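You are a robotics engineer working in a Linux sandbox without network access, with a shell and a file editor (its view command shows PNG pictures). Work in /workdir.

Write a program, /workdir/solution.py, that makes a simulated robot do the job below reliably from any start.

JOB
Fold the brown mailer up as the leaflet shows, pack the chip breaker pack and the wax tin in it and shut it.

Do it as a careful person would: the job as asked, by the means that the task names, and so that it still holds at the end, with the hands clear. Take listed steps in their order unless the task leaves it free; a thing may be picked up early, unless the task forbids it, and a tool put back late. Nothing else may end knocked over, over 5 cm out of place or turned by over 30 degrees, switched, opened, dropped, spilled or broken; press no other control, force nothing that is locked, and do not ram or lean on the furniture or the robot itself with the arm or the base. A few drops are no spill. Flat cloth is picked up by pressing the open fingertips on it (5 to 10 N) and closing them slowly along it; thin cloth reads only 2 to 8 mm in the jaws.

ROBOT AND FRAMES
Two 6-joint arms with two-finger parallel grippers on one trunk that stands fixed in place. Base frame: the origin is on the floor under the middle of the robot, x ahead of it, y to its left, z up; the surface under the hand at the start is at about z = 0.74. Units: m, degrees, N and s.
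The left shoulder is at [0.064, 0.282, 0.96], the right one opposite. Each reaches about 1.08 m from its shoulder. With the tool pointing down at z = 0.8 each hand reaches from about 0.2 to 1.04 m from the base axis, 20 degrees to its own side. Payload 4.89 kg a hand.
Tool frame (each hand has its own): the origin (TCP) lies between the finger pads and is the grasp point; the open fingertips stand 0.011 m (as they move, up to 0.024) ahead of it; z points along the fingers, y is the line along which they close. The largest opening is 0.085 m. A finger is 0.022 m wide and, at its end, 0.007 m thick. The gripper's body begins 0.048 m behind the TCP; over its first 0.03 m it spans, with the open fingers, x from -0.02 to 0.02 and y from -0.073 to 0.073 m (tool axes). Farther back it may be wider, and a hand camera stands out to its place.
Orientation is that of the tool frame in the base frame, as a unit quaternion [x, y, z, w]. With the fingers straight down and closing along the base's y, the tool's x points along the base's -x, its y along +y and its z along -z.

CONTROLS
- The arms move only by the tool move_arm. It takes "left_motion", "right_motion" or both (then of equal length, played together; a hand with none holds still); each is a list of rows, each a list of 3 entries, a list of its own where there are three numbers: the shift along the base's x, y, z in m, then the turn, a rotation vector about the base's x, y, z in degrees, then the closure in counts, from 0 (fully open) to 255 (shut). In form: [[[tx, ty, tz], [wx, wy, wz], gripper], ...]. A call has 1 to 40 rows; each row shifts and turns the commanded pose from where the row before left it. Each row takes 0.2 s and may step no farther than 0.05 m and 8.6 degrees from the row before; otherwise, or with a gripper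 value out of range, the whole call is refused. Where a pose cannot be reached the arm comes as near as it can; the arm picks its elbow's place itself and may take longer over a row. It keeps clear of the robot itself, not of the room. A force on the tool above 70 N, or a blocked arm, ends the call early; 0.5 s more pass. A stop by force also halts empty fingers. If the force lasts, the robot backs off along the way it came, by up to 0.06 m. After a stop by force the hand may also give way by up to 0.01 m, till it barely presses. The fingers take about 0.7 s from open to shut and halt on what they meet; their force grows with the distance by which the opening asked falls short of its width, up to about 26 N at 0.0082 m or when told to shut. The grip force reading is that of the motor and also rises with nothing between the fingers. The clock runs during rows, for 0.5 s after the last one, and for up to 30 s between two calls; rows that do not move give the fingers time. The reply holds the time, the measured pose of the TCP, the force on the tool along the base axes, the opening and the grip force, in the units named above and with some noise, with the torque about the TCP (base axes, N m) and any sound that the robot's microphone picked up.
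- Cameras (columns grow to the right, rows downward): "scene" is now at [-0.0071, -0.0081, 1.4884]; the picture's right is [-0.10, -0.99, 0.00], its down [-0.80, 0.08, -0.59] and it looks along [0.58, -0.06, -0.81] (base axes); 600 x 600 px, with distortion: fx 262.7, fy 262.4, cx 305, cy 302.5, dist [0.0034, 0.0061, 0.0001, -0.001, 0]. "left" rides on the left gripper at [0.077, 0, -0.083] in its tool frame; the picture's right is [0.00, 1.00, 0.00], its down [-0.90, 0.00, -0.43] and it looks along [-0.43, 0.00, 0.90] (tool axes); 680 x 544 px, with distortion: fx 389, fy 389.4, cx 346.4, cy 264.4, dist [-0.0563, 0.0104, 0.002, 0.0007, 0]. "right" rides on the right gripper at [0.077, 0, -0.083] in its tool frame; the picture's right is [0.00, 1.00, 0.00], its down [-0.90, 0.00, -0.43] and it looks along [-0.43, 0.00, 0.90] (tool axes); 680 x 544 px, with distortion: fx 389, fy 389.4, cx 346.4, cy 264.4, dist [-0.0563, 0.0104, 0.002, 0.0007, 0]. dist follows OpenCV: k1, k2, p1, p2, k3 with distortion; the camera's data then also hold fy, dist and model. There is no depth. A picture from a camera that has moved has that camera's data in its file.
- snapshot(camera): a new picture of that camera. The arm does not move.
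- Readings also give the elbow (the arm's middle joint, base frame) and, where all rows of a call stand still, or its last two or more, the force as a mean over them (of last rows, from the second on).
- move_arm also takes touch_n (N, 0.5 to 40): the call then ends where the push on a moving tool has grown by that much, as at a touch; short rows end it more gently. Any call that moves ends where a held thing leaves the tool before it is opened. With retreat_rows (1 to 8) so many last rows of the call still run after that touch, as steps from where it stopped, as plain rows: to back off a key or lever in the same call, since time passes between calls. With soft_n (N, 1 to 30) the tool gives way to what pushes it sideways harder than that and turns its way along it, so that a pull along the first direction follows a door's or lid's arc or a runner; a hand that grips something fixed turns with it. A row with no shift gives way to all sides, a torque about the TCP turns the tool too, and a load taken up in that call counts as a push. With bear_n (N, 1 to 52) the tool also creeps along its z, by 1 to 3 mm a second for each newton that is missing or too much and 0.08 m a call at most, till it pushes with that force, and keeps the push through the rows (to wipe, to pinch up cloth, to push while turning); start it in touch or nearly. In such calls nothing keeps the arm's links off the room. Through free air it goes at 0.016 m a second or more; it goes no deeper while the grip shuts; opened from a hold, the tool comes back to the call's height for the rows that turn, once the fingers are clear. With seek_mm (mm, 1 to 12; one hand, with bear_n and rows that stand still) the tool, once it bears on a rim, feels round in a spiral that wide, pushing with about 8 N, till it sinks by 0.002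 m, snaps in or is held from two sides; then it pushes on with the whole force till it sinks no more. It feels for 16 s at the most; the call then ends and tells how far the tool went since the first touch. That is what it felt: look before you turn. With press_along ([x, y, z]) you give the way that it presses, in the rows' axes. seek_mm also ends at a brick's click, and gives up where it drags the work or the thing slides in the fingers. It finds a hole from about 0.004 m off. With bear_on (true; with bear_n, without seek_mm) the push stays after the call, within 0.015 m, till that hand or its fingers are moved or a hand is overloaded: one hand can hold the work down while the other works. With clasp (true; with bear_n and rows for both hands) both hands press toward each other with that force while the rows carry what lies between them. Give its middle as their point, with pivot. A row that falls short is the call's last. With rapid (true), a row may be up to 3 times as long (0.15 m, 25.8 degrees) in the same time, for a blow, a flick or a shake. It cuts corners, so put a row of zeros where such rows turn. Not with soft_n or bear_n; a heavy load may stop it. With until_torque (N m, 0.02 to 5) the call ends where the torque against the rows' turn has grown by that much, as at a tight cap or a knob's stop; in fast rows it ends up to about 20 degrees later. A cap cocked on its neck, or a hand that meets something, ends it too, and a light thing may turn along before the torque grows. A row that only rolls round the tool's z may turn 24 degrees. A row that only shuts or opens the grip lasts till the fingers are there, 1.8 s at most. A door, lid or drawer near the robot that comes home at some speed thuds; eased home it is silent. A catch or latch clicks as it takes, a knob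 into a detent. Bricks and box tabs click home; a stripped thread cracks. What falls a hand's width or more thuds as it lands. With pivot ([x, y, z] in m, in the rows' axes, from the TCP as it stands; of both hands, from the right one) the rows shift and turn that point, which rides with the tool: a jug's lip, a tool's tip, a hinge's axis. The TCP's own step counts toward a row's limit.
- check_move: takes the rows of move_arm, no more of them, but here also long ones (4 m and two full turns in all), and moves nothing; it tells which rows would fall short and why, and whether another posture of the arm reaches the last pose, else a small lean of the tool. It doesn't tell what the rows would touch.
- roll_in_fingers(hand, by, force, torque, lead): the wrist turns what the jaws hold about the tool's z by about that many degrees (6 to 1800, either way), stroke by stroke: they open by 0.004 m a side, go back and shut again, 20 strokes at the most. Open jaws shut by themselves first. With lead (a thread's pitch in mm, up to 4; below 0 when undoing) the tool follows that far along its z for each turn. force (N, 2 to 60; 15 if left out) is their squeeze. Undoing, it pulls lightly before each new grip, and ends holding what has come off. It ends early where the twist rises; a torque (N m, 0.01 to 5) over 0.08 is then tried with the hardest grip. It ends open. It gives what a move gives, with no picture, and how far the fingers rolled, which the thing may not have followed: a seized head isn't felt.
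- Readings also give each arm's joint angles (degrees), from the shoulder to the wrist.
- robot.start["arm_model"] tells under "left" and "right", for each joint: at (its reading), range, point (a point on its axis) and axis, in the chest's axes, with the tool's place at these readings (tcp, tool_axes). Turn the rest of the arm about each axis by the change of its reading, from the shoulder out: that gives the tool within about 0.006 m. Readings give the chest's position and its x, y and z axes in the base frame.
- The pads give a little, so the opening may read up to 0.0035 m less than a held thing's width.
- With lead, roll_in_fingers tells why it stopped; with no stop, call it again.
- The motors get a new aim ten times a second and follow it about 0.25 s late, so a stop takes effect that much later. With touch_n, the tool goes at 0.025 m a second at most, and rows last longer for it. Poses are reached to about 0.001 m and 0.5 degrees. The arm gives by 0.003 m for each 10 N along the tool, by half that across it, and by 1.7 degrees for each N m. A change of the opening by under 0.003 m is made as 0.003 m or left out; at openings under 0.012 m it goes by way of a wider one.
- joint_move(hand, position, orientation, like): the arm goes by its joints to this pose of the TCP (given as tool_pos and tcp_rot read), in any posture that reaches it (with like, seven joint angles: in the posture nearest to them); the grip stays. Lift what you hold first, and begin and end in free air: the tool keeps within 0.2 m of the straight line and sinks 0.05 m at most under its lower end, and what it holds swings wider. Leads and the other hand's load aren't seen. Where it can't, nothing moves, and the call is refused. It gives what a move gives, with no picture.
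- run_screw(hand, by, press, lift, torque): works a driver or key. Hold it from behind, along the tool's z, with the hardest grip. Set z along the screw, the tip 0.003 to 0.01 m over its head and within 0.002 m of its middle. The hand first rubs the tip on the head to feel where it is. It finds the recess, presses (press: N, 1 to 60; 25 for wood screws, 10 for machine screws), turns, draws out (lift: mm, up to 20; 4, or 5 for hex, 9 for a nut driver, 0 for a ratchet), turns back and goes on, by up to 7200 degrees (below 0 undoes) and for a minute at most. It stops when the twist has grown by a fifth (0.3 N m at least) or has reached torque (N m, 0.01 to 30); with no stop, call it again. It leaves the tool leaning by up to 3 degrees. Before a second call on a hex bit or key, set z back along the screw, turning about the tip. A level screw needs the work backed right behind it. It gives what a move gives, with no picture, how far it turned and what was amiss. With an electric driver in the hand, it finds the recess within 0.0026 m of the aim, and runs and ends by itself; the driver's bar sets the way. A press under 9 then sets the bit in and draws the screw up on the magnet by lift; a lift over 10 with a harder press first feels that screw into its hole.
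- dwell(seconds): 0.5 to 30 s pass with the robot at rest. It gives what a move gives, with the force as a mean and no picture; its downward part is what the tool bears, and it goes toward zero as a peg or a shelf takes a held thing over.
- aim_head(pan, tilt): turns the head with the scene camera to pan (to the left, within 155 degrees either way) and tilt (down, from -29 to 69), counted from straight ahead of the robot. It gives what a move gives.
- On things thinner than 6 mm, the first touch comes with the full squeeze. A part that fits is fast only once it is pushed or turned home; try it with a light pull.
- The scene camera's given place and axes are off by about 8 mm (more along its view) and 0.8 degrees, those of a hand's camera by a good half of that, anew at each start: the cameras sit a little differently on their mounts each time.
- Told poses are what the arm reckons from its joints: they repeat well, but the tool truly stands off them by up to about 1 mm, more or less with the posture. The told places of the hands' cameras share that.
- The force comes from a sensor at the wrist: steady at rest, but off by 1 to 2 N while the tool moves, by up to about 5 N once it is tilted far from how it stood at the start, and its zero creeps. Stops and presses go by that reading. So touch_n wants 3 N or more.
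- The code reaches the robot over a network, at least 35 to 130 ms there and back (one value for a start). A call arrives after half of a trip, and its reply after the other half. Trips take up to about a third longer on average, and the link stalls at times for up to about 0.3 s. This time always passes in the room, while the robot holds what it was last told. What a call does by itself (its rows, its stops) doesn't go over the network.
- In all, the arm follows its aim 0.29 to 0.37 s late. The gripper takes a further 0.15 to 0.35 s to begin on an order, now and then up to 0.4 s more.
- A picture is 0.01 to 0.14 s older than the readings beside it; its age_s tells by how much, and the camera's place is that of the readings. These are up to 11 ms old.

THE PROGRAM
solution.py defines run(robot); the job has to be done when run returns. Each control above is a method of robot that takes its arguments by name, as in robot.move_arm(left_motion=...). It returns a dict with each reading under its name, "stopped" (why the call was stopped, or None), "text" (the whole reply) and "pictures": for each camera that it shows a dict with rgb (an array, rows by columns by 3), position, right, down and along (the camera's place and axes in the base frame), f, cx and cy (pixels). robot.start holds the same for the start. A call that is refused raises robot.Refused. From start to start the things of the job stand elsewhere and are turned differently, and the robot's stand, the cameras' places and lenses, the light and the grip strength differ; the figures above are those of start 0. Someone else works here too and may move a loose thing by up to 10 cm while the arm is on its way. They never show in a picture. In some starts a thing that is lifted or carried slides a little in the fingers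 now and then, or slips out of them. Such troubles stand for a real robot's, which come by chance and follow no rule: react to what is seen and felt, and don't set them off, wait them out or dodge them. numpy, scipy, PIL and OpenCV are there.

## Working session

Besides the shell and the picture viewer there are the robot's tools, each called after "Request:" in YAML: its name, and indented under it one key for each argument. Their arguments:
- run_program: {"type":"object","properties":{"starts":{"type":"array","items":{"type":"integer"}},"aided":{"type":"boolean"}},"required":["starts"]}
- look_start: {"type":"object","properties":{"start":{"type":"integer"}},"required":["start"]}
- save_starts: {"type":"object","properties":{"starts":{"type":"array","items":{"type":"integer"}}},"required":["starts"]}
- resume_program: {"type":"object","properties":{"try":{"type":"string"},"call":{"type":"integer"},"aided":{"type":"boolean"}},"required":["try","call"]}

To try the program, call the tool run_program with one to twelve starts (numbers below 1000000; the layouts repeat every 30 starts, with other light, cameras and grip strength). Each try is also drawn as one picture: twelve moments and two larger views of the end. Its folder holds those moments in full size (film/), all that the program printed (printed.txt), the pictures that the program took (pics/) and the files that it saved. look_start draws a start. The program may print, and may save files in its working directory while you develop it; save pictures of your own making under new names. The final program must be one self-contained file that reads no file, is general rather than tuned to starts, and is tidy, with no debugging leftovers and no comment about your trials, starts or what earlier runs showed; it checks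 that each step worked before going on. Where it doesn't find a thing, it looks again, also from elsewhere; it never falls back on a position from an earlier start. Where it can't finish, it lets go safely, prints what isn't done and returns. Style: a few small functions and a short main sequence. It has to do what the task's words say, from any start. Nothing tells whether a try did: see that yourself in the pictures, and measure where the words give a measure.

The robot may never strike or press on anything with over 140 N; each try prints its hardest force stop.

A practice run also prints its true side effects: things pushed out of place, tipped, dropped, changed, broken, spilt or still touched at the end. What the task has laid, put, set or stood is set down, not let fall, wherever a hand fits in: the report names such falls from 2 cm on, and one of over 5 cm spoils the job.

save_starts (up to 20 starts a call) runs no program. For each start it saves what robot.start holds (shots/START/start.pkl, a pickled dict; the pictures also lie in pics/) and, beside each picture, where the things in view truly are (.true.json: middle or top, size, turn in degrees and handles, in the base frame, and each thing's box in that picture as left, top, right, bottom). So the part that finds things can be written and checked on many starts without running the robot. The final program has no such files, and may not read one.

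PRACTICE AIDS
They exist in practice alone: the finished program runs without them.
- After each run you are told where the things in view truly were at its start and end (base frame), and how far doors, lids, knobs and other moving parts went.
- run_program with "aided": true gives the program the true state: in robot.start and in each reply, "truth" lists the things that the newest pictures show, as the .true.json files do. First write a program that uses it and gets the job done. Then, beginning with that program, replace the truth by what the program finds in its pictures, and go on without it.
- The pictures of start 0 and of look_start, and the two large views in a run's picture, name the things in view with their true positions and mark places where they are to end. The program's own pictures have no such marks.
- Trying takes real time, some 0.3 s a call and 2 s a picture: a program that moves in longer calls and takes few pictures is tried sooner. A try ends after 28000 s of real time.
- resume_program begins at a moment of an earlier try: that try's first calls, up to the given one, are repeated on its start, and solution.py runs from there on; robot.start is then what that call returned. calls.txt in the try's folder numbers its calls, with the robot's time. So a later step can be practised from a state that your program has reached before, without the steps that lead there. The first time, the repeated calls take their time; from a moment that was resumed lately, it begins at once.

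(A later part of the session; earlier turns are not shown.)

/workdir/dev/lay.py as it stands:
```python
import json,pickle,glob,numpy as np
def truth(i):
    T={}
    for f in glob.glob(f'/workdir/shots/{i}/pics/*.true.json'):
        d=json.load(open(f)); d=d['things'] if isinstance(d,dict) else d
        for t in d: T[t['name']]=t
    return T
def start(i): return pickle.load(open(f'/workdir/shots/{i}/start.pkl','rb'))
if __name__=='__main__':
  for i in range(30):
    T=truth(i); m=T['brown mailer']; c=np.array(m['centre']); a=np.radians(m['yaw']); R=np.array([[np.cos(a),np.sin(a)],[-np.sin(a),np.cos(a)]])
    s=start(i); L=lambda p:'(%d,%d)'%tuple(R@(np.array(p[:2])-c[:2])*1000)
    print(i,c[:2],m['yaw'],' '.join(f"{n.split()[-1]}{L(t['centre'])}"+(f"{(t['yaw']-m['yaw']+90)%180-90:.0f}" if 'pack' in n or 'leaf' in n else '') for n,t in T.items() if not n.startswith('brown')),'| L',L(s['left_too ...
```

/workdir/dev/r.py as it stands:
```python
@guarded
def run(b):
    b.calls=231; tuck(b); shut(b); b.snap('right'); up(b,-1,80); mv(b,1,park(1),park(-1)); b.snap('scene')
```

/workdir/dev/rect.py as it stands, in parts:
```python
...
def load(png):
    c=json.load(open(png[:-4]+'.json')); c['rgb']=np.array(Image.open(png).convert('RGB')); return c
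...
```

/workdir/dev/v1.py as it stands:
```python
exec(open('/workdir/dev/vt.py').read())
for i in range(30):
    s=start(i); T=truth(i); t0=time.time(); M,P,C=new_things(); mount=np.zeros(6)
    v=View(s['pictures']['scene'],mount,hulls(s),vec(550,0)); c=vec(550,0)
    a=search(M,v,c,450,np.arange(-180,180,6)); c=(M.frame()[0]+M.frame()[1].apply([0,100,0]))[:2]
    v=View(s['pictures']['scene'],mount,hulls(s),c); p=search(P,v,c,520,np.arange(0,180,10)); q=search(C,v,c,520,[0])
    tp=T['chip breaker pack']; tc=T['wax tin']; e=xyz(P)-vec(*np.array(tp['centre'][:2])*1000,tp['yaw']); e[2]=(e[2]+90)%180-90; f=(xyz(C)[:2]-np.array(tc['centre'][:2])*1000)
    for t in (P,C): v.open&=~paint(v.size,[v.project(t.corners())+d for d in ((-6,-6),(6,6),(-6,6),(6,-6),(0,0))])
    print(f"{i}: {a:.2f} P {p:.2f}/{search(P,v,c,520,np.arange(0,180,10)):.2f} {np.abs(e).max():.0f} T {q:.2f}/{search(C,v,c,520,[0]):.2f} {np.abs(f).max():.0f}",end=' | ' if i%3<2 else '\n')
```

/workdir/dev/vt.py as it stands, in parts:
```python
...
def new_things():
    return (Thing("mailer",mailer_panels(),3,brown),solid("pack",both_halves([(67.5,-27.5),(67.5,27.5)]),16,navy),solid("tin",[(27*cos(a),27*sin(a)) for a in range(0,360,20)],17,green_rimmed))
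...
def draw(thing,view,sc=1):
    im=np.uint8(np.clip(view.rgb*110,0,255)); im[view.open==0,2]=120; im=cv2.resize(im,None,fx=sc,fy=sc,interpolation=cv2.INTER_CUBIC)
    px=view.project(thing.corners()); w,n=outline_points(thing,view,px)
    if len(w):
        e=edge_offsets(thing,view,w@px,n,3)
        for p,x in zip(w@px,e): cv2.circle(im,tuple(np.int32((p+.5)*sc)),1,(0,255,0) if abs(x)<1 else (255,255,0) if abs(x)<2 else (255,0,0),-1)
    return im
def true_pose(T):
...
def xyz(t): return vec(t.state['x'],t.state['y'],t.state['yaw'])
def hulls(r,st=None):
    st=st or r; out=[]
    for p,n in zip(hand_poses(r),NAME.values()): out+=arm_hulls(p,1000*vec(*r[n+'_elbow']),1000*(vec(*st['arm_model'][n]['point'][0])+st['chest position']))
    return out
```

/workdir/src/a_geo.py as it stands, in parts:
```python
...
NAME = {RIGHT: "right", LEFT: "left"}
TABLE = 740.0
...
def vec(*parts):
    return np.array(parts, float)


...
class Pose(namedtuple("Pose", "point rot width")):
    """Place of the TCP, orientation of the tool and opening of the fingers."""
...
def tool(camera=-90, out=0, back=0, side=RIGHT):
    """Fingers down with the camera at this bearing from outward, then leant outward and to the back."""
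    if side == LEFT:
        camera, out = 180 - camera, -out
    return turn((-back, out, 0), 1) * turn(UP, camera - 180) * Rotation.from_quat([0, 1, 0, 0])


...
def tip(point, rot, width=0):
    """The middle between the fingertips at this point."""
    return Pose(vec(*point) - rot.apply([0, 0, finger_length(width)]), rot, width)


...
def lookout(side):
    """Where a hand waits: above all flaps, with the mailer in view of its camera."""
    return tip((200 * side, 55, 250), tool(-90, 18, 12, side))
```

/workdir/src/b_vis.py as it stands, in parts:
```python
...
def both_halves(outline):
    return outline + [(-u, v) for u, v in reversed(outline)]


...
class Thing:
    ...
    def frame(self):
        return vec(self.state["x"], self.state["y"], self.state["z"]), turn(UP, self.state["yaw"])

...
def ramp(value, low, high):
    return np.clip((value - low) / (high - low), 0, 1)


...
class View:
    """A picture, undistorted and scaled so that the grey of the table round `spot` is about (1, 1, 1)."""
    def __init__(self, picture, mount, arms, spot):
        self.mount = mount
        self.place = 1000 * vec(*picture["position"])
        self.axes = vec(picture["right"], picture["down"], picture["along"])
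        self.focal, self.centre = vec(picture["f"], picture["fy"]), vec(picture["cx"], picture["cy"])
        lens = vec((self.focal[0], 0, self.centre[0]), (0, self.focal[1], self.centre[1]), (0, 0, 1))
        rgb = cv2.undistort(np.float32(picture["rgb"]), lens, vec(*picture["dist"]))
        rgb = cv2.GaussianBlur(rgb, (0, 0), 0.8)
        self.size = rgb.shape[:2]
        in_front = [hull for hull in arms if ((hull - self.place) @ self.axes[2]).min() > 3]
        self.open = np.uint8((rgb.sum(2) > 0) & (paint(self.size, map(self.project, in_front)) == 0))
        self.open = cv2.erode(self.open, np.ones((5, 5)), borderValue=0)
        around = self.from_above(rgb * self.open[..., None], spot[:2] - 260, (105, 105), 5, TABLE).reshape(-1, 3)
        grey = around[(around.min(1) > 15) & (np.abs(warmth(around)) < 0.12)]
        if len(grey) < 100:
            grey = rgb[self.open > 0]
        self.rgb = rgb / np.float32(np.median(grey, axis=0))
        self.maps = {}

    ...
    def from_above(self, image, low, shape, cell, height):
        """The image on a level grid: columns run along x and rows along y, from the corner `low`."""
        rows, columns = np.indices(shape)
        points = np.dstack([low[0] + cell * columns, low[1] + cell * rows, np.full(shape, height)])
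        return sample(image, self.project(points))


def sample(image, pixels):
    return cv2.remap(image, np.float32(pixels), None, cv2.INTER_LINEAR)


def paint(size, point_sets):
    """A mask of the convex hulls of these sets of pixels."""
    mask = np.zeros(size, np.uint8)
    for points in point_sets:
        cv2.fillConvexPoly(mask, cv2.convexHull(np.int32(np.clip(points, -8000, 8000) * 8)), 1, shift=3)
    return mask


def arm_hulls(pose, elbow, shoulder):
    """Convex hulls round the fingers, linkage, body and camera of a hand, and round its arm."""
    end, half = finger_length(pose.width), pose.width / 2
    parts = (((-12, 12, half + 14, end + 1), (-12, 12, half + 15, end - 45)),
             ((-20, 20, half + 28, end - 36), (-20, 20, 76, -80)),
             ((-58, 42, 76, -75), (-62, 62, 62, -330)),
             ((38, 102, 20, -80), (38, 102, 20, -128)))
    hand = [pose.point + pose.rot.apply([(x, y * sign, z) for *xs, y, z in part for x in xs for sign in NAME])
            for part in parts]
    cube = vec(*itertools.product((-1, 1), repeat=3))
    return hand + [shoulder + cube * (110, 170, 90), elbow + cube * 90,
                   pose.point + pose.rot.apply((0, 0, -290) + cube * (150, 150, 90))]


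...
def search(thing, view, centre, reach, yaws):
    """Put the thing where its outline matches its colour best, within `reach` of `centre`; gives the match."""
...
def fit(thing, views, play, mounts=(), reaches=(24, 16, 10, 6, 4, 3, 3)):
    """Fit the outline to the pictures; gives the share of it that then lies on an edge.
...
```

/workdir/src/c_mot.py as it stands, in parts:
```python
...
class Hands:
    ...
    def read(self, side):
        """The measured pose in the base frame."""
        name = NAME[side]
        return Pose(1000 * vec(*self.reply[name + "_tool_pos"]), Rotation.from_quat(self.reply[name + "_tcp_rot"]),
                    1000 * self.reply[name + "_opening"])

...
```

```bash
cd /workdir && cat > dev/v3.py <<'E'
exec(open('/workdir/dev/vt.py').read())
import glob
ims=[]
for i in (11,18,23,28):
    st,out=pickle.load(open(f'runs/038_start{i}/views.pkl','rb')); M,P,C=new_things(); t0=time.time()
    mounts={c:np.zeros(6) for c in ('left','right','scene')}
    T={}
    for r in [st]+[o[2] for o in out]: T.update({t['name']:t for t in r['truth']})
    tp=true_pose(T)
    v=View(st['pictures']['scene'],mounts['scene'],hulls(st),vec(550,0)); search(M,v,vec(550,0),450,np.arange(-180,180,6)); fit(M,[v],dict(x=20,y=20,yaw=5),reaches=(6,4,3))
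    V={}
    for n,c,r in out:
        if c=='scene': continue
        p=r['pictures'][c]; ax=vec(p['right'],p['down'],p['along']).T; Rt=Rotation.from_matrix(ax@np.linalg.inv(vec((0,1,0),(-.9023,0,-.4312),(-.4312,0,.9023)).T))
        pose=Pose(1000*p['position']-Rt.apply([77,0,-83]),Rt,0)
        V[n,c]=View(p,mounts[c],arm_hulls(pose,vec(0,0,0),vec(0,0,0))[:4],M.frame()[0])
    e0=xyz(M)-tp; a=fit(M,list(V.values()),dict(x=20,y=20,yaw=3),reaches=(40,30,20)); e1=xyz(M)-tp
    H=vec(3,3,4,.4,.4,.4)
    a=fit(M,list(V.values()),dict(x=20,y=20,yaw=3),[(mounts['left'],H),(mounts['right'],H)])
    print(i,'scene',e0,'raw',e1,'cal',xyz(M)-tp,'%.2f'%a,mounts['left'],mounts['right'],'%.1fs'%(time.time()-t0))
    s0=dict(M.state)
    for k,v in V.items():
        M.state=dict(s0); a=fit(M,[v],dict(x=20,y=20,yaw=3),reaches=(6,3,3)); print('    ',k,xyz(M)-tp,'%.2f'%a,end='')
    print(); M.state=s0
    if i==23: ims=[draw(M,V['A','right'],2)[:800,350:1300],draw(M,V['C','left'],2)[:800,300:1000]]
cv2.imwrite('v/a.png',np.hstack(ims)[...,::-1])
E
python3 dev/v3.py
```

```text
11 scene [  6.74 -11.41   0.27] raw [-1.15 -2.01 -0.13] cal [ 0.1  -0.36 -0.27] 0.92 [-6.75  0.29  3.37 -0.29 -0.52 -0.01] [-1.66  0.2   8.13 -0.11  0.3   0.07] 1.1s
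     ('B', 'left') [-0.04 -0.29 -0.35] 0.94     ('B', 'right') [ 0.04 -0.2  -0.21] 0.92     ('C', 'left') [ 0.11 -0.51 -0.24] 0.98     ('C', 'right') [ 0.18 -0.16 -0.26] 0.84     ('A', 'left') [ 0.12 -0.33 -0.21] 0.91     ('A', 'right') [ 0.03 -0.61 -0.29] 0.92
18 scene [-3.72 -1.39 -0.48] raw [1.46 1.04 0.01] cal [0.14 0.79 0.21] 0.88 [-0.36  5.84  1.16 -0.39  0.04  0.11] [ 0.    4.88 -4.08 -0.42  0.14 -0.38] 0.9s
     ('B', 'left') [-0.62  0.97  0.06] 0.87     ('B', 'right') [0.22 0.55 0.24] 0.96     ('C', 'left') [-0.62  1.22 -0.  ] 0.85     ('C', 'right') [0.77 0.95 0.05] 0.96     ('A', 'left') [-0.05  1.13  0.17] 0.83     ('A', 'right') [0.13 0.67 0.22] 0.90
23 scene [11.07 -9.86 -0.08] raw [-1.95  0.61  0.51] cal [-0.17 -0.12  0.21] 0.90 [-1.01 -4.23 -2.54 -0.34  0.01 -0.5 ] [ 6.27  2.78 -4.25 -0.09  0.35 -0.18] 0.9s
     ('B', 'left') [-0.29 -0.28  0.12] 0.86     ('B', 'right') [-0.1   0.05  0.21] 0.90     ('C', 'left') [ 0.19 -0.48  0.31] 0.92     ('C', 'right') [0.19 0.11 0.09] 0.96     ('A', 'left') [-0.41 -0.    0.28] 0.89     ('A', 'right') [-0.45 -0.23  0.24] 0.90
28 scene [ 1.02  4.37 -0.19] raw [ 0.45 -1.06 -0.36] cal [-0.17 -1.96  0.31] 0.76 [ 3.24 12.1   6.05 -0.93  0.02 -0.12] [ 1.81  0.31 -5.68 -0.44  0.52 -0.32] 0.7s
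     ('B', 'left') [-0.97  4.82 -0.09] 0.79     ('B', 'right') [-0.48 -2.29  0.39] 0.94     ('C', 'left') [-0.45 -0.91 -0.05] 0.76     ('C', 'right') [-0.03 -1.97  0.27] 0.98     ('A', 'left') [0.05 0.42 0.27] 0.76     ('A', 'right') [-0.1  -2.28  0.32] 0.88
```

View /workdir/v/a.png

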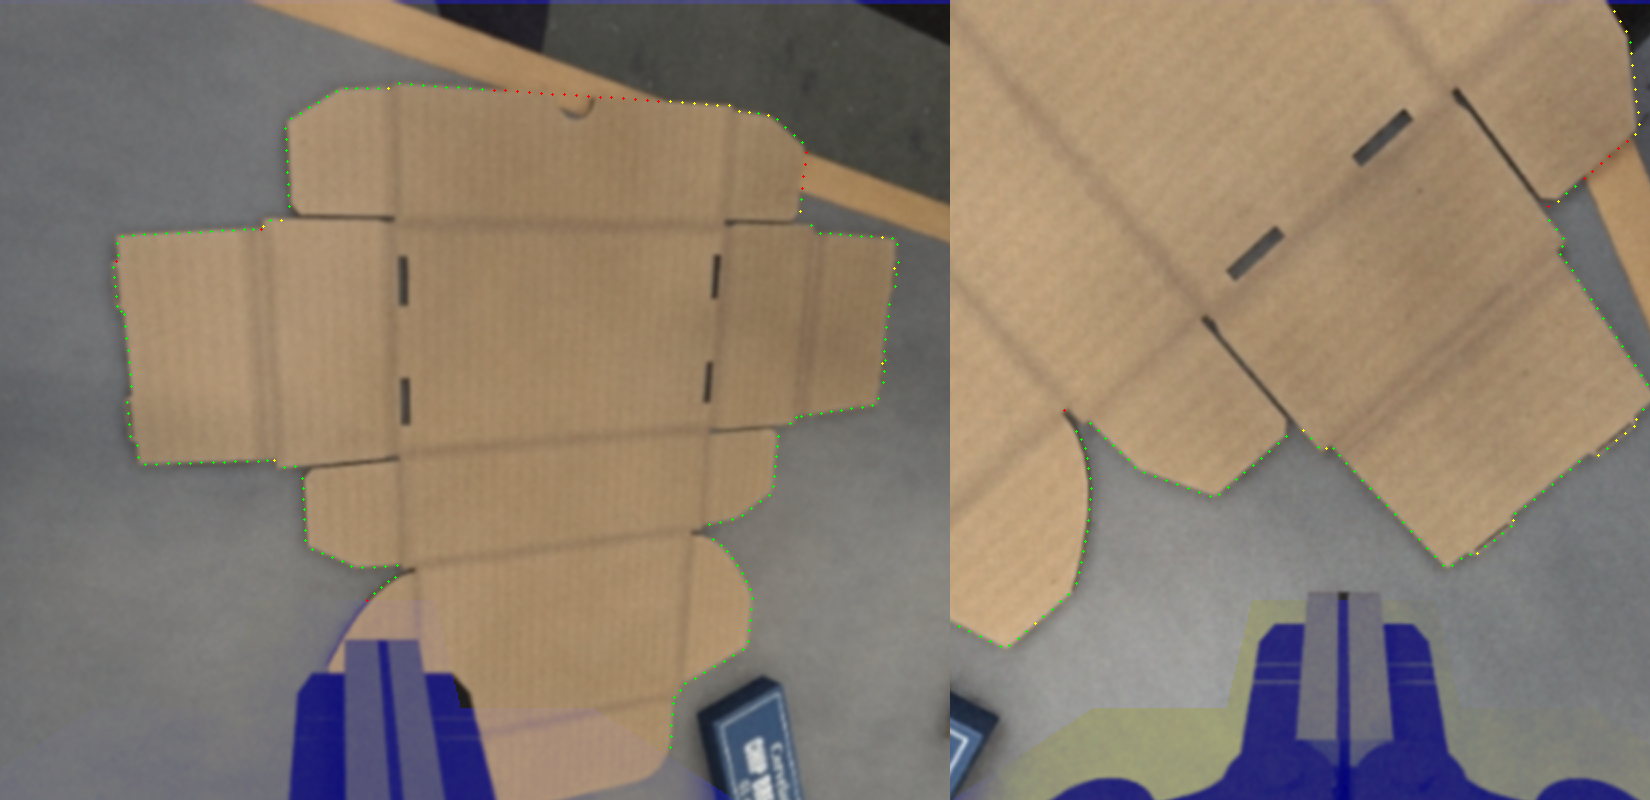

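```bash
cd /workdir && sed -i "s/if i==23: ims=.*/if i==28: ims=[draw(M,V[n,'left'])[:420] for n in 'ABC']/" dev/v3.py && python3 dev/v3.py | tail -2
```

```text
28 scene [ 1.02  4.37 -0.19] raw [ 0.45 -1.06 -0.36] cal [-0.17 -1.96  0.31] 0.76 [ 3.24 12.1   6.05 -0.93  0.02 -0.12] [ 1.81  0.31 -5.68 -0.44  0.52 -0.32] 0.9s
     ('B', 'left') [-0.97  4.82 -0.09] 0.79     ('B', 'right') [-0.48 -2.29  0.39] 0.94     ('C', 'left') [-0.45 -0.91 -0.05] 0.76     ('C', 'right') [-0.03 -1.97  0.27] 0.98     ('A', 'left') [0.05 0.42 0.27] 0.76     ('A', 'right') [-0.1  -2.28  0.32] 0.88
```

View /workdir/v/a.png

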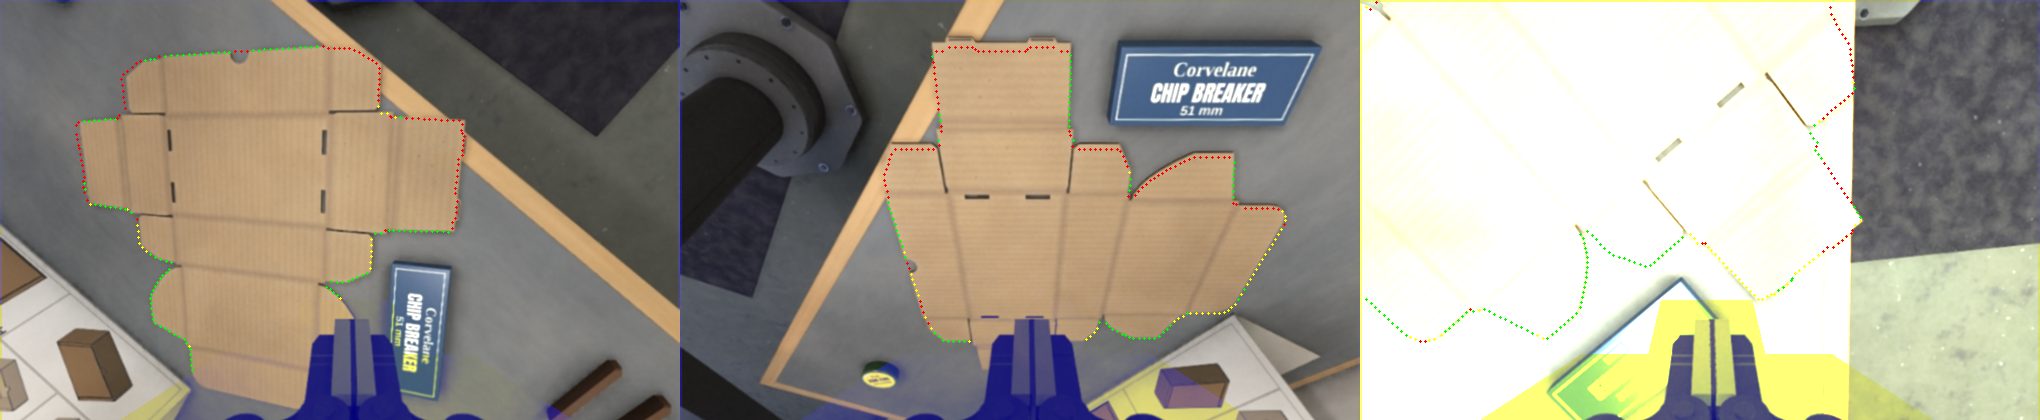

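```bash
cd /workdir && sed -i 's/spot\[:2\] - 260, (105, 105), 5, TABLE/spot[:2] - 200, (81, 81), 5, TABLE/' src/b_vis.py && sed -i "s/\[:4\],M.frame()\[0\])/[:4],M.frame()[0]+M.frame()[1].apply([0,110,0]))/; s/(mounts\['right'\],H)\])/(mounts['right'],H)],reaches=(30,24,20,16,12,12,8,8,6,4,3,3))/; s/H=vec(3,3,4/H=vec(4,4,5/" dev/v3.py && python3 dev/v3.py;  python3 dev/v1.py | tr '|' '\n' | awk '{print $2,$4,$7}' | tr '/' ' ' | python3 -c "
import sys,numpy as np; a=np.loadtxt(sys.stdin); print(a.min(0),a.max(0))"
```

```text
11 scene [  6.58 -11.46   0.27] raw [-1.12 -2.   -0.13] cal [-0.02 -0.36 -0.29] 0.92 [-6.59  0.31  2.47 -0.26 -0.51  0.02] [-1.37  0.61  7.41 -0.12  0.35  0.06] 1.0s
     ('B', 'left') [-0.07 -0.28 -0.34] 0.95     ('B', 'right') [-0.28 -0.35 -0.2 ] 0.91     ('C', 'left') [ 0.08 -0.53 -0.26] 0.96     ('C', 'right') [ 0.02 -0.33 -0.29] 0.85     ('A', 'left') [ 0.09 -0.08 -0.23] 0.91     ('A', 'right') [-0.09 -0.5  -0.28] 0.92
18 scene [-3.72 -1.4  -0.48] raw [ 1.4   1.09 -0.  ] cal [0.19 0.79 0.2 ] 0.88 [-0.81  5.26  1.81 -0.34 -0.    0.08] [-0.02  4.81 -3.63 -0.43  0.13 -0.37] 1.3s
     ('B', 'left') [-0.46  0.92  0.06] 0.87     ('B', 'right') [0.26 0.59 0.22] 0.96     ('C', 'left') [-0.32  0.92  0.05] 0.84     ('C', 'right') [0.71 1.01 0.04] 0.98     ('A', 'left') [-0.02  1.25  0.19] 0.85     ('A', 'right') [0.16 0.68 0.21] 0.90
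23 scene [ 10.81 -10.16  -0.07] raw [-1.87  0.79  0.49] cal [ 0.01 -0.11  0.15] 0.91 [-0.31 -4.28 -1.44 -0.41  0.09 -0.43] [ 6.87  2.31 -3.59 -0.05  0.41 -0.1 ] 1.3s
     ('B', 'left') [-0.1  -0.38  0.05] 0.91     ('B', 'right') [0.03 0.05 0.18] 0.91     ('C', 'left') [ 0.37 -0.46  0.26] 0.92     ('C', 'right') [0.25 0.14 0.05] 0.98     ('A', 'left') [-0.19  0.03  0.24] 0.89     ('A', 'right') [-0.14 -0.09  0.15] 0.88
28 scene [ 0.97  4.45 -0.19] raw [ 0.35 -0.98 -0.35] cal [-0.02 -1.94  0.25] 0.77 [ 2.95 11.15  6.97 -0.89  0.02 -0.08] [ 2.    0.31 -5.27 -0.46  0.53 -0.26] 1.1s
     ('B', 'left') [-0.59  4.32 -0.1 ] 0.80     ('B', 'right') [-0.41 -2.37  0.35] 0.94     ('C', 'left') [-0.49 -0.88 -0.07] 0.75     ('C', 'right') [ 0.06 -1.95  0.22] 0.99     ('A', 'left') [0.36 0.96 0.19] 0.76     ('A', 'right') [ 0.09 -2.2   0.26] 0.88
[0.69 0.59 0.04 0.58 0.  ] [0.89 0.83 0.33 0.82 0.27]
```

```bash
cd /workdir && sed "s/if c=='scene': continue/if c!='right': continue/; s/if i==28: ims=.*/ims=[np.zeros((9,9,3))]/" dev/v3.py > /tmp/v3.py && python3 /tmp/v3.py; head -12 runs/038_start28/calls.txt | cut -c1-150; python3 -c "
import pickle
for i in (11,18,23,28):
    st,out=pickle.load(open(f'runs/038_start{i}/views.pkl','rb')); print([r['pictures'][c]['age_s'] for n,c,r in out],out[0][2]['taken'],out[0][2]['text'][:200])"
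```

```text
11 scene [  6.58 -11.46   0.27] raw [ 0.14 -2.4  -0.41] cal [-0.7  -0.02  0.1 ] 0.90 [0. 0. 0. 0. 0. 0.] [-1.41  0.3   7.19 -0.07  0.44 -0.29] 0.8s
     ('B', 'right') [-0.79 -0.11  0.17] 0.92     ('C', 'right') [-0.67 -0.01  0.08] 0.85     ('A', 'right') [-0.64  0.02  0.09] 0.92
18 scene [-3.72 -1.4  -0.48] raw [ 1.75  0.78 -0.1 ] cal [0.66 0.83 0.02] 0.95 [0. 0. 0. 0. 0. 0.] [-0.03  4.57 -3.36 -0.4   0.06 -0.19] 0.8s
     ('B', 'right') [0.64 0.85 0.04] 0.96     ('C', 'right') [ 1.03  1.12 -0.13] 0.98     ('A', 'right') [0.53 0.67 0.04] 0.90
23 scene [ 10.81 -10.16  -0.07] raw [0.64 2.18 0.2 ] cal [-0.26  0.1   0.27] 0.92 [0. 0. 0. 0. 0. 0.] [ 6.85  2.63 -3.78 -0.1   0.46 -0.24] 0.7s
     ('B', 'right') [-0.33  0.04  0.32] 0.90     ('C', 'right') [-0.    0.2   0.18] 0.98     ('A', 'right') [-0.37  0.07  0.28] 0.89
28 scene [ 0.97  4.45 -0.19] raw [-2.21 -3.22  0.26] cal [-0.17 -2.29  0.32] 0.93 [0. 0. 0. 0. 0. 0.] [ 2.3  -0.33 -5.26 -0.37  0.57 -0.29] 0.8s
     ('B', 'right') [-0.35 -2.36  0.39] 0.94     ('C', 'right') [-0.06 -2.21  0.25] 0.98     ('A', 'right') [-0.09 -2.32  0.32] 0.88
1 3.7 s move_arm
2 3.9 s snapshot
3 4.0 s snapshot
4 8.2 s move_arm
5 8.3 s snapshot
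6 8.4 s snapshot
7 10.6 s move_arm
8 10.7 s snapshot
9 10.9 s snapshot
10 11.1 s snapshot
[0.045, 0.03, 0.053, 0.028, 0.054, 0.049, 0.037]  taken
[0.028, 0.027, 0.046, 0.014, 0.02, 0.042, 0.043]  taken
[0.106, 0.113, 0.091, 0.098, 0.106, 0.093, 0.09]  taken
[0.036, 0.042, 0.042, 0.035, 0.038, 0.038, 0.051]  taken[ WARN:0@3.898] global loadsave.cpp:1063 imwrite_ Unsupported depth image for selected encoder is fallbacked to CV_8U.
```

```bash
cd /workdir && sed -i "s/if c!='right': continue/if c!='left': continue/; s/np.zeros((9,9,3))/np.zeros((9,9,3),np.uint8)/" /tmp/v3.py && python3 /tmp/v3.py; python3 -c "
import pickle
st,out=pickle.load(open(f'runs/038_start28/views.pkl','rb'))
print(st['chest axes'],st['chest position'])
for n,c,r in out: print(n,c,[(t['name'][13:],t.get('pivot',t['centre'])) for t in r['truth'] if t['name'] in('brown mailer','brown mailer left outer wall','brown mailer right outer wall','brown mailer front wall')])"
```

```text
11 scene [  6.58 -11.46   0.27] raw [-1.75 -1.59 -0.21] cal [-0.28 -0.11 -0.49] 0.94 [-6.64  0.1   2.34 -0.22 -0.56  0.19] [0. 0. 0. 0. 0. 0.] 0.8s
     ('B', 'left') [-0.32 -0.08 -0.52] 0.95     ('C', 'left') [-0.18 -0.29 -0.44] 0.96     ('A', 'left') [-0.27  0.08 -0.42] 0.91
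18 scene [-3.72 -1.4  -0.48] raw [1.29 2.25 0.24] cal [-0.64  0.89 -0.09] 0.84 [-1.27  4.38  1.81 -0.2  -0.11  0.26] [0. 0. 0. 0. 0. 0.] 0.8s
     ('B', 'left') [-0.74  0.88 -0.13] 0.87     ('C', 'left') [-0.74  0.87 -0.12] 0.82     ('A', 'left') [-0.56  0.85 -0.06] 0.85
23 scene [ 10.81 -10.16  -0.07] raw [-6.2  -2.18 -0.86] cal [-1.08 -0.74 -0.4 ] 0.91 [-0.53 -4.03 -2.04 -0.42 -0.13  0.12] [0. 0. 0. 0. 0. 0.] 0.8s
     ('B', 'left') [-1.26 -0.69 -0.49] 0.91     ('C', 'left') [-0.84 -0.83 -0.32] 0.94     ('A', 'left') [-1.13 -0.64 -0.32] 0.89
28 scene [ 0.97  4.45 -0.19] raw [3.16 4.14 0.14] cal [ 0.19  2.22 -0.31] 0.81 [ 1.28  3.42  5.55  0.1  -0.11  0.12] [0. 0. 0. 0. 0. 0.] 0.8s
     ('B', 'left') [ 0.15  2.22 -0.31] 0.84     ('C', 'left') [ 0.14  2.16 -0.3 ] 0.76     ('A', 'left') [ 0.3   2.33 -0.34] 0.81
[[1.0, 0.0, 0.0], [0.0, 1.0, 0.0], [0.0, 0.0, 1.0]] [-0.0001, 0.0, 0.9601]
B left [('', [0.658, 0.009, 0.741]), ('left outer wall', [0.672, 0.106, 0.741]), ('right outer wall', [0.645, -0.089, 0.741])]
B right [('', [0.658, 0.009, 0.741]), ('left outer wall', [0.672, 0.106, 0.741]), ('right outer wall', [0.645, -0.089, 0.741])]
C left [('', [0.658, 0.009, 0.741]), ('left outer wall', [0.672, 0.106, 0.741]), ('right outer wall', [0.645, -0.089, 0.741])]
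C right [('', [0.658, 0.009, 0.741]), ('left outer wall', [0.672, 0.106, 0.741]), ('right outer wall', [0.645, -0.089, 0.741])]
A left [('', [0.658, 0.009, 0.741]), ('left outer wall', [0.672, 0.106, 0.741]), ('right outer wall', [0.645, -0.089, 0.741])]
A right [('', [0.658, 0.009, 0.741]), ('left outer wall', [0.672, 0.106, 0.741]), ('right outer wall', [0.645, -0.089, 0.741])]
A scene [('', [0.658, 0.009, 0.741]), ('left outer wall', [0.672, 0.106, 0.741]), ('right outer wall', [0.645, -0.089, 0.741])]
```

```bash
cd /workdir
python3 - <<'E'
s=open('src/a_geo.py').read()
s=s.replace("tip((200 * side, 55, 250), tool(-90, 18, 12, side))","tip((200 * side, 10, 280), tool(-90, 22, 3, side))")
open('src/a_geo.py','w').write(s)
s=open('src/b_vis.py').read()
s=s.replace("parts = (((-12, 12, half + 14, end + 1), (-12, 12, half + 15, end - 45)),","parts = (((-14, 14, half + 16, end + 2), (-14, 14, half + 17, end - 45)),")
s+='''
def best_place(mailer, view, shoulders):
    """The shift and turn that leave the flat blank with most room round it and well within reach."""
    cell, (origin, rot) = 4.0, mailer.frame()
    low = origin[:2] - 560
    top = view.from_above(view.rgb, low, (281, 281), cell, TABLE)
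    shade = np.log(cv2.GaussianBlur(top, (0, 0), 0.8) + 0.1)
    slope = np.hypot(cv2.Sobel(shade, -1, 1, 0), cv2.Sobel(shade, -1, 0, 1)).max(2) / 8
    corners = (mailer.corners()[:, :2] - low) / cell
    blank = cv2.dilate(paint(slope.shape, [corners[prism] for prism in mailer.prisms]), np.ones((7, 7)))
    _, areas = cv2.connectedComponents(np.uint8(slope < 0.03) & ~blank, connectivity=4)
    beside = rot.apply([(u * side, v, 0) for side in NAME for u, v in ((170, 80), (165, 130), (160, 190), (115, 240))])
    columns, rows = np.int32((origin + beside)[:, :2] - low).T // int(cell)
    table = np.isin(areas, [area for area in areas[rows, columns] if area and (areas == area).sum() > 400])
    free = cv2.morphologyEx(np.uint8(table) | blank, cv2.MORPH_CLOSE, np.ones((3, 3)))
    room = cv2.distanceTransform(free, cv2.DIST_L2, 5) * cell

    # Points of the blank and of the fingers' places, the room wanted at each, and what it costs to lack it.
    front = both_halves([(60, -112), (120, -109), (145, -95), (221, -48), (245, 0)]) + [(32, -135)]
    back = both_halves([(221, 48), (185, 50), (145, 95), (136, 158), (136, 193), (82, 230), (77, 265), (25, 270)])
    spots = vec(*[(*spot, 14, 2) for spot in front], *[(*spot, 20, 8) for spot in back], (112, 225, 70, 3))
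    moves = vec(*itertools.product(range(-120, 121, 10), range(-120, 121, 10), range(-45, 46, 3)))

    def placed(points, part=1.0):
        yaw = np.radians(mailer.state["yaw"] + part * moves[:, 2:])
        plane = (points[:, 0] + 1j * points[:, 1]) * np.exp(1j * yaw)
        return np.dstack([plane.real, plane.imag]) + (origin[:2] + part * moves[:, :2])[:, None]

    def cramped(points, part):
        return (1 - ramp(sample(room, (placed(points, part) - low) / cell) / points[:, 2], 0, 1)) ** 2 @ points[:, 3]

    cost = cramped(spots, 1) + sum(cramped(spots[len(front):-1] * (1, 1, 0.5, 1), part) for part in (1 / 3, 2 / 3))
    for side, shoulder in shoulders.items():
        wrist = placed(vec((300 * side, 0), (380 * side, 0)))
        cost += (np.maximum(0, 340 - np.linalg.norm(wrist - shoulder[:2], axis=2).min(1)) / 45) ** 2
    cost += (((mailer.state["yaw"] + moves[:, 2] + 270) % 360 - 180) / 40) ** 2
    cost += ((moves / (200, 200, 90)) ** 2).sum(1) + 0.4 * moves.any(1)
    return moves[cost.argmin()]

'''
open('src/b_vis.py','w').write(s)
E
cat > dev/v4.py <<'E'
import re
src=open('/workdir/dev/vt.py').read(); exec(src)
code=open('/workdir/src/b_vis.py').read(); exec(code[code.index('def best_place'):].replace('return moves[cost.argmin()]','return moves[cost.argmin()],top,free,low,cost.min(),cost[~moves.any(1)][0]'))
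ims=[]; res={}
for i in range(30):
    s=start(i); M,P,C=new_things(); mount=np.zeros(6); t0=time.time()
    v=View(s['pictures']['scene'],mount,hulls(s),vec(550,0)); search(M,v,vec(550,0),450,np.arange(-180,180,6)); fit(M,[v],dict(x=20,y=20,yaw=5),reaches=(6,4,3))
    sh={k:1000*vec(*s['arm_model'][n]['point'][0]) for k,n in NAME.items()}
    m,top,free,low,c,c0=best_place(M,v,sh); im=np.uint8(np.clip(top*110,0,255)); im[free==0,0]=200; im=np.ascontiguousarray(im)
    q=(M.corners(x=M.state['x']+m[0],y=M.state['y']+m[1],yaw=M.state['yaw']+m[2])[:,:2]-low)/4
    cv2.drawContours(im,cv2.findContours(paint(free.shape,[q[p] for p in M.prisms]),0,1)[0],-1,(0,255,255),1)
    im=np.ascontiguousarray(im.transpose(1,0,2)[::-1,::-1][30:200,15:-15]); cv2.putText(im,str(i),(5,15),0,0.5,(255,255,255),1); ims.append(im)
    res[i]=true_pose(truth(i))+m; print(i,m,res[i].round(),'%.1f>%.1f'%(c0,c),end=' | ' if i%2==0 else '\n')
pickle.dump(res,open('/workdir/dev/goals.pkl','wb'))
cv2.imwrite('v/a.png',np.vstack([np.hstack(ims[k:k+6]) for k in range(0,30,6)])[...,::-1])
E
python3 dev/v4.py
```

```text
0 [ 30.  50. -21.] [ 581.   42. -124.] 3.1>1.5 | 1 [ 10. -40.   9.] [412. -59. -79.] 2.4>2.3
2 [ 20.  10. -21.] [415.  -4. -86.] 9.9>0.5 | 3 [-10. -20.   6.] [ 426. -110.  -95.] 0.8>0.5
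4 [ 30. 100. -39.] [ 387.  110. -147.] 15.2>12.7 | 5 [ 60.  50. -21.] [375. 117. -89.] 24.8>0.7
6 [  0.  80. -15.] [466. 133. -88.] 1.6>0.9 | 7 [-10. -50.  12.] [361. -67. -88.] 4.8>2.6
8 [ 10. -10.   9.] [493.  14. -87.] 2.0>0.5 | 9 [0. 0. 0.] [ 559.   63. -118.] 2.2>2.2
10 [ 20.  10. -15.] [572. -29. -89.] 2.2>0.4 | 11 [ 50. -10.  36.] [375. -71. -87.] 40.4>0.7
12 [ 30. -10.   6.] [395.  66. -93.] 3.7>0.4 | 13 [ 10.  40. -18.] [406. 130. -96.] 5.2>0.7
14 [-10.  50. -27.] [392. -87. -86.] 3.3>0.6 | 15 [-20.   0.  -3.] [380.  -5. -91.] 2.7>0.9
16 [0. 0. 0.] [367.  21. -93.] 2.5>2.5 | 17 [50. 60. 18.] [367.  55. -91.] 24.6>2.1
18 [  0.  70. -42.] [344. 158. -95.] 42.5>1.7 | 19 [  0.  90. -12.] [459.  53. -87.] 1.9>0.8
20 [20. 80. 12.] [363.  64. -90.] 12.9>2.5 | 21 [  0.  30. -15.] [471.  87. -93.] 0.8>0.6
22 [10.  0. 12.] [449. -73. -89.] 3.1>0.4 | 23 [ 30. -20. -12.] [399.  40. -90.] 7.4>0.5
24 [ 10.  10. -30.] [410. 205. -87.] 18.3>0.5 | 25 [40.  0. 12.] [413. -30. -93.] 7.9>0.5
26 [  0. -80.   3.] [463.   3. -83.] 1.0>0.8 | 27 [  0. -20.   3.] [ 597.   42. -105.] 5.0>1.0
28 [  0. -10.   3.] [658.  -1. -95.] 4.6>3.7 | 29 [ 20.  10. -15.] [457. -28. -92.] 3.3>0.4
```

View /workdir/v/a.png

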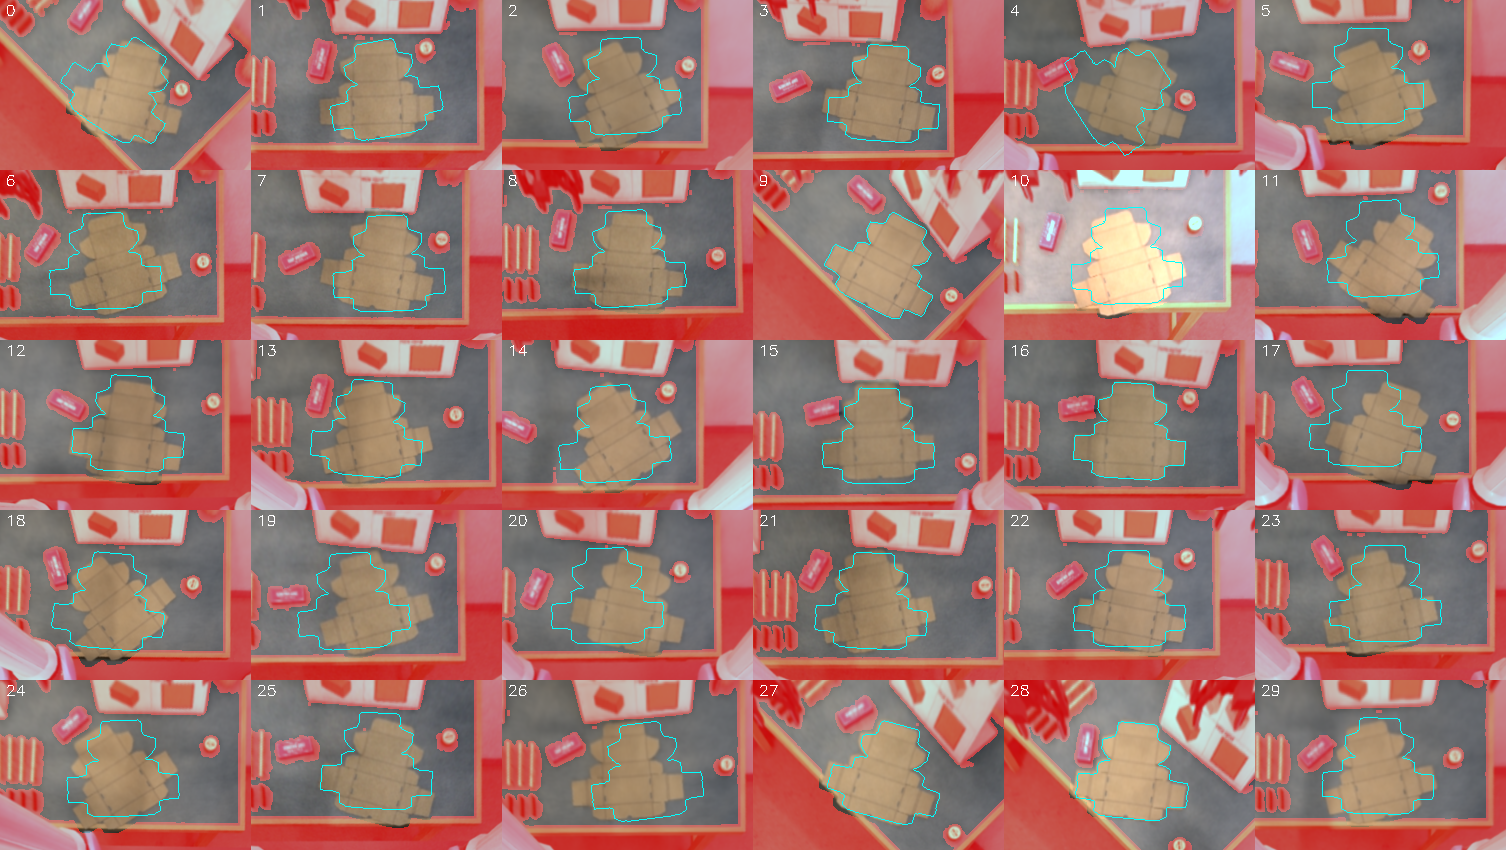

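```bash
cd /workdir; ls; ls dev src; wc -l src/*.py dev/p2.py dev/s2.py dev/r.py; cat src/a_geo.py
```

```text
__pycache__
dev
pics
runs
shots
solution.py
src
start0
v
dev:
clear.py
col.py
dry.py
e1.py
goals.pkl
h2.py
ik.py
lay.py
lg.sh
lib0.py
lib1.py
mk.sh
mk2.sh
mont.py
p2.py
p2_ok.py
poses.py
r.py
rect.py
s2.py
s2_ok.py
steps.py
summ.py
t1.py
t2.py
t3.py
t4.py
top.py
v1.py
v2.py
v3.py
v4.py
vt.py
x1.py

src:
a_geo.py
b_vis.py
c_mot.py
   88 src/a_geo.py
  315 src/b_vis.py
  123 src/c_mot.py
   58 dev/p2.py
  193 dev/s2.py
    3 dev/r.py
  780 total
"""Fold a die-cut mailer, pack the chip breaker pack and the wax tin, and shut it.

Lengths are in mm, angles in degrees. Moves are laid out in the mailer's frame: its origin is on the
table under the middle of the floor panel, u points to the right, v towards the lid and z up.
A side is RIGHT (+1) or LEFT (-1); it names both a hand and a half of the mailer.
"""
import itertools
import re
from collections import namedtuple

import cv2
import numpy as np
from scipy.spatial.transform import Rotation

RIGHT, LEFT = 1, -1
NAME = {RIGHT: "right", LEFT: "left"}
TABLE = 740.0
UP = np.array([0.0, 0.0, 1.0])


class Trouble(Exception):
    """A step went wrong and may be tried again."""


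class GiveUp(Exception):
    """The job cannot be finished."""


# ---------------------------------------------------------------- poses of the tool

def vec(*parts):
    return np.array(parts, float)


def sin(angle):
    return np.sin(np.radians(angle))


def cos(angle):
    return np.cos(np.radians(angle))


def turn(axis, angle):
    return Rotation.from_rotvec(np.multiply(axis, angle, dtype=float), degrees=True)


class Pose(namedtuple("Pose", "point rot width")):
    """Place of the TCP, orientation of the tool and opening of the fingers."""

    def shift(self, *by):
        return self._replace(point=self.point + np.ravel(by))

    def opened(self, width):
        return self._replace(width=width)


def tool(camera=-90, out=0, back=0, side=RIGHT):
    """Fingers down with the camera at this bearing from outward, then leant outward and to the back."""
    if side == LEFT:
        camera, out = 180 - camera, -out
    return turn((-back, out, 0), 1) * turn(UP, camera - 180) * Rotation.from_quat([0, 1, 0, 0])


def finger_length(width):
    """How far the fingertips stand ahead of the TCP."""
    return np.sqrt(57.5 ** 2 - (width / 2 - 5.7) ** 2) - 33.2


def tip(point, rot, width=0):
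    """The middle between the fingertips at this point."""
    return Pose(vec(*point) - rot.apply([0, 0, finger_length(width)]), rot, width)


def against(point, normal, rot):
    """The shut fingertips touching the plane with this point and normal."""
    x, y, z = np.abs(rot.inv().apply(normal))
    return tip(vec(*point) + normal * (11 * x + max(6.5 * y, 12.5 * y - 6 * z)), rot)


def corner(point, rot):
    """The shut fingertips' edge that faces away from the camera at this point."""
    return tip(point + rot.apply([11, 0, 0]), rot)


def lookout(side):
    """Where a hand waits: above all flaps, with the mailer in view of its camera."""
    return tip((200 * side, 10, 280), tool(-90, 22, 3, side))
```

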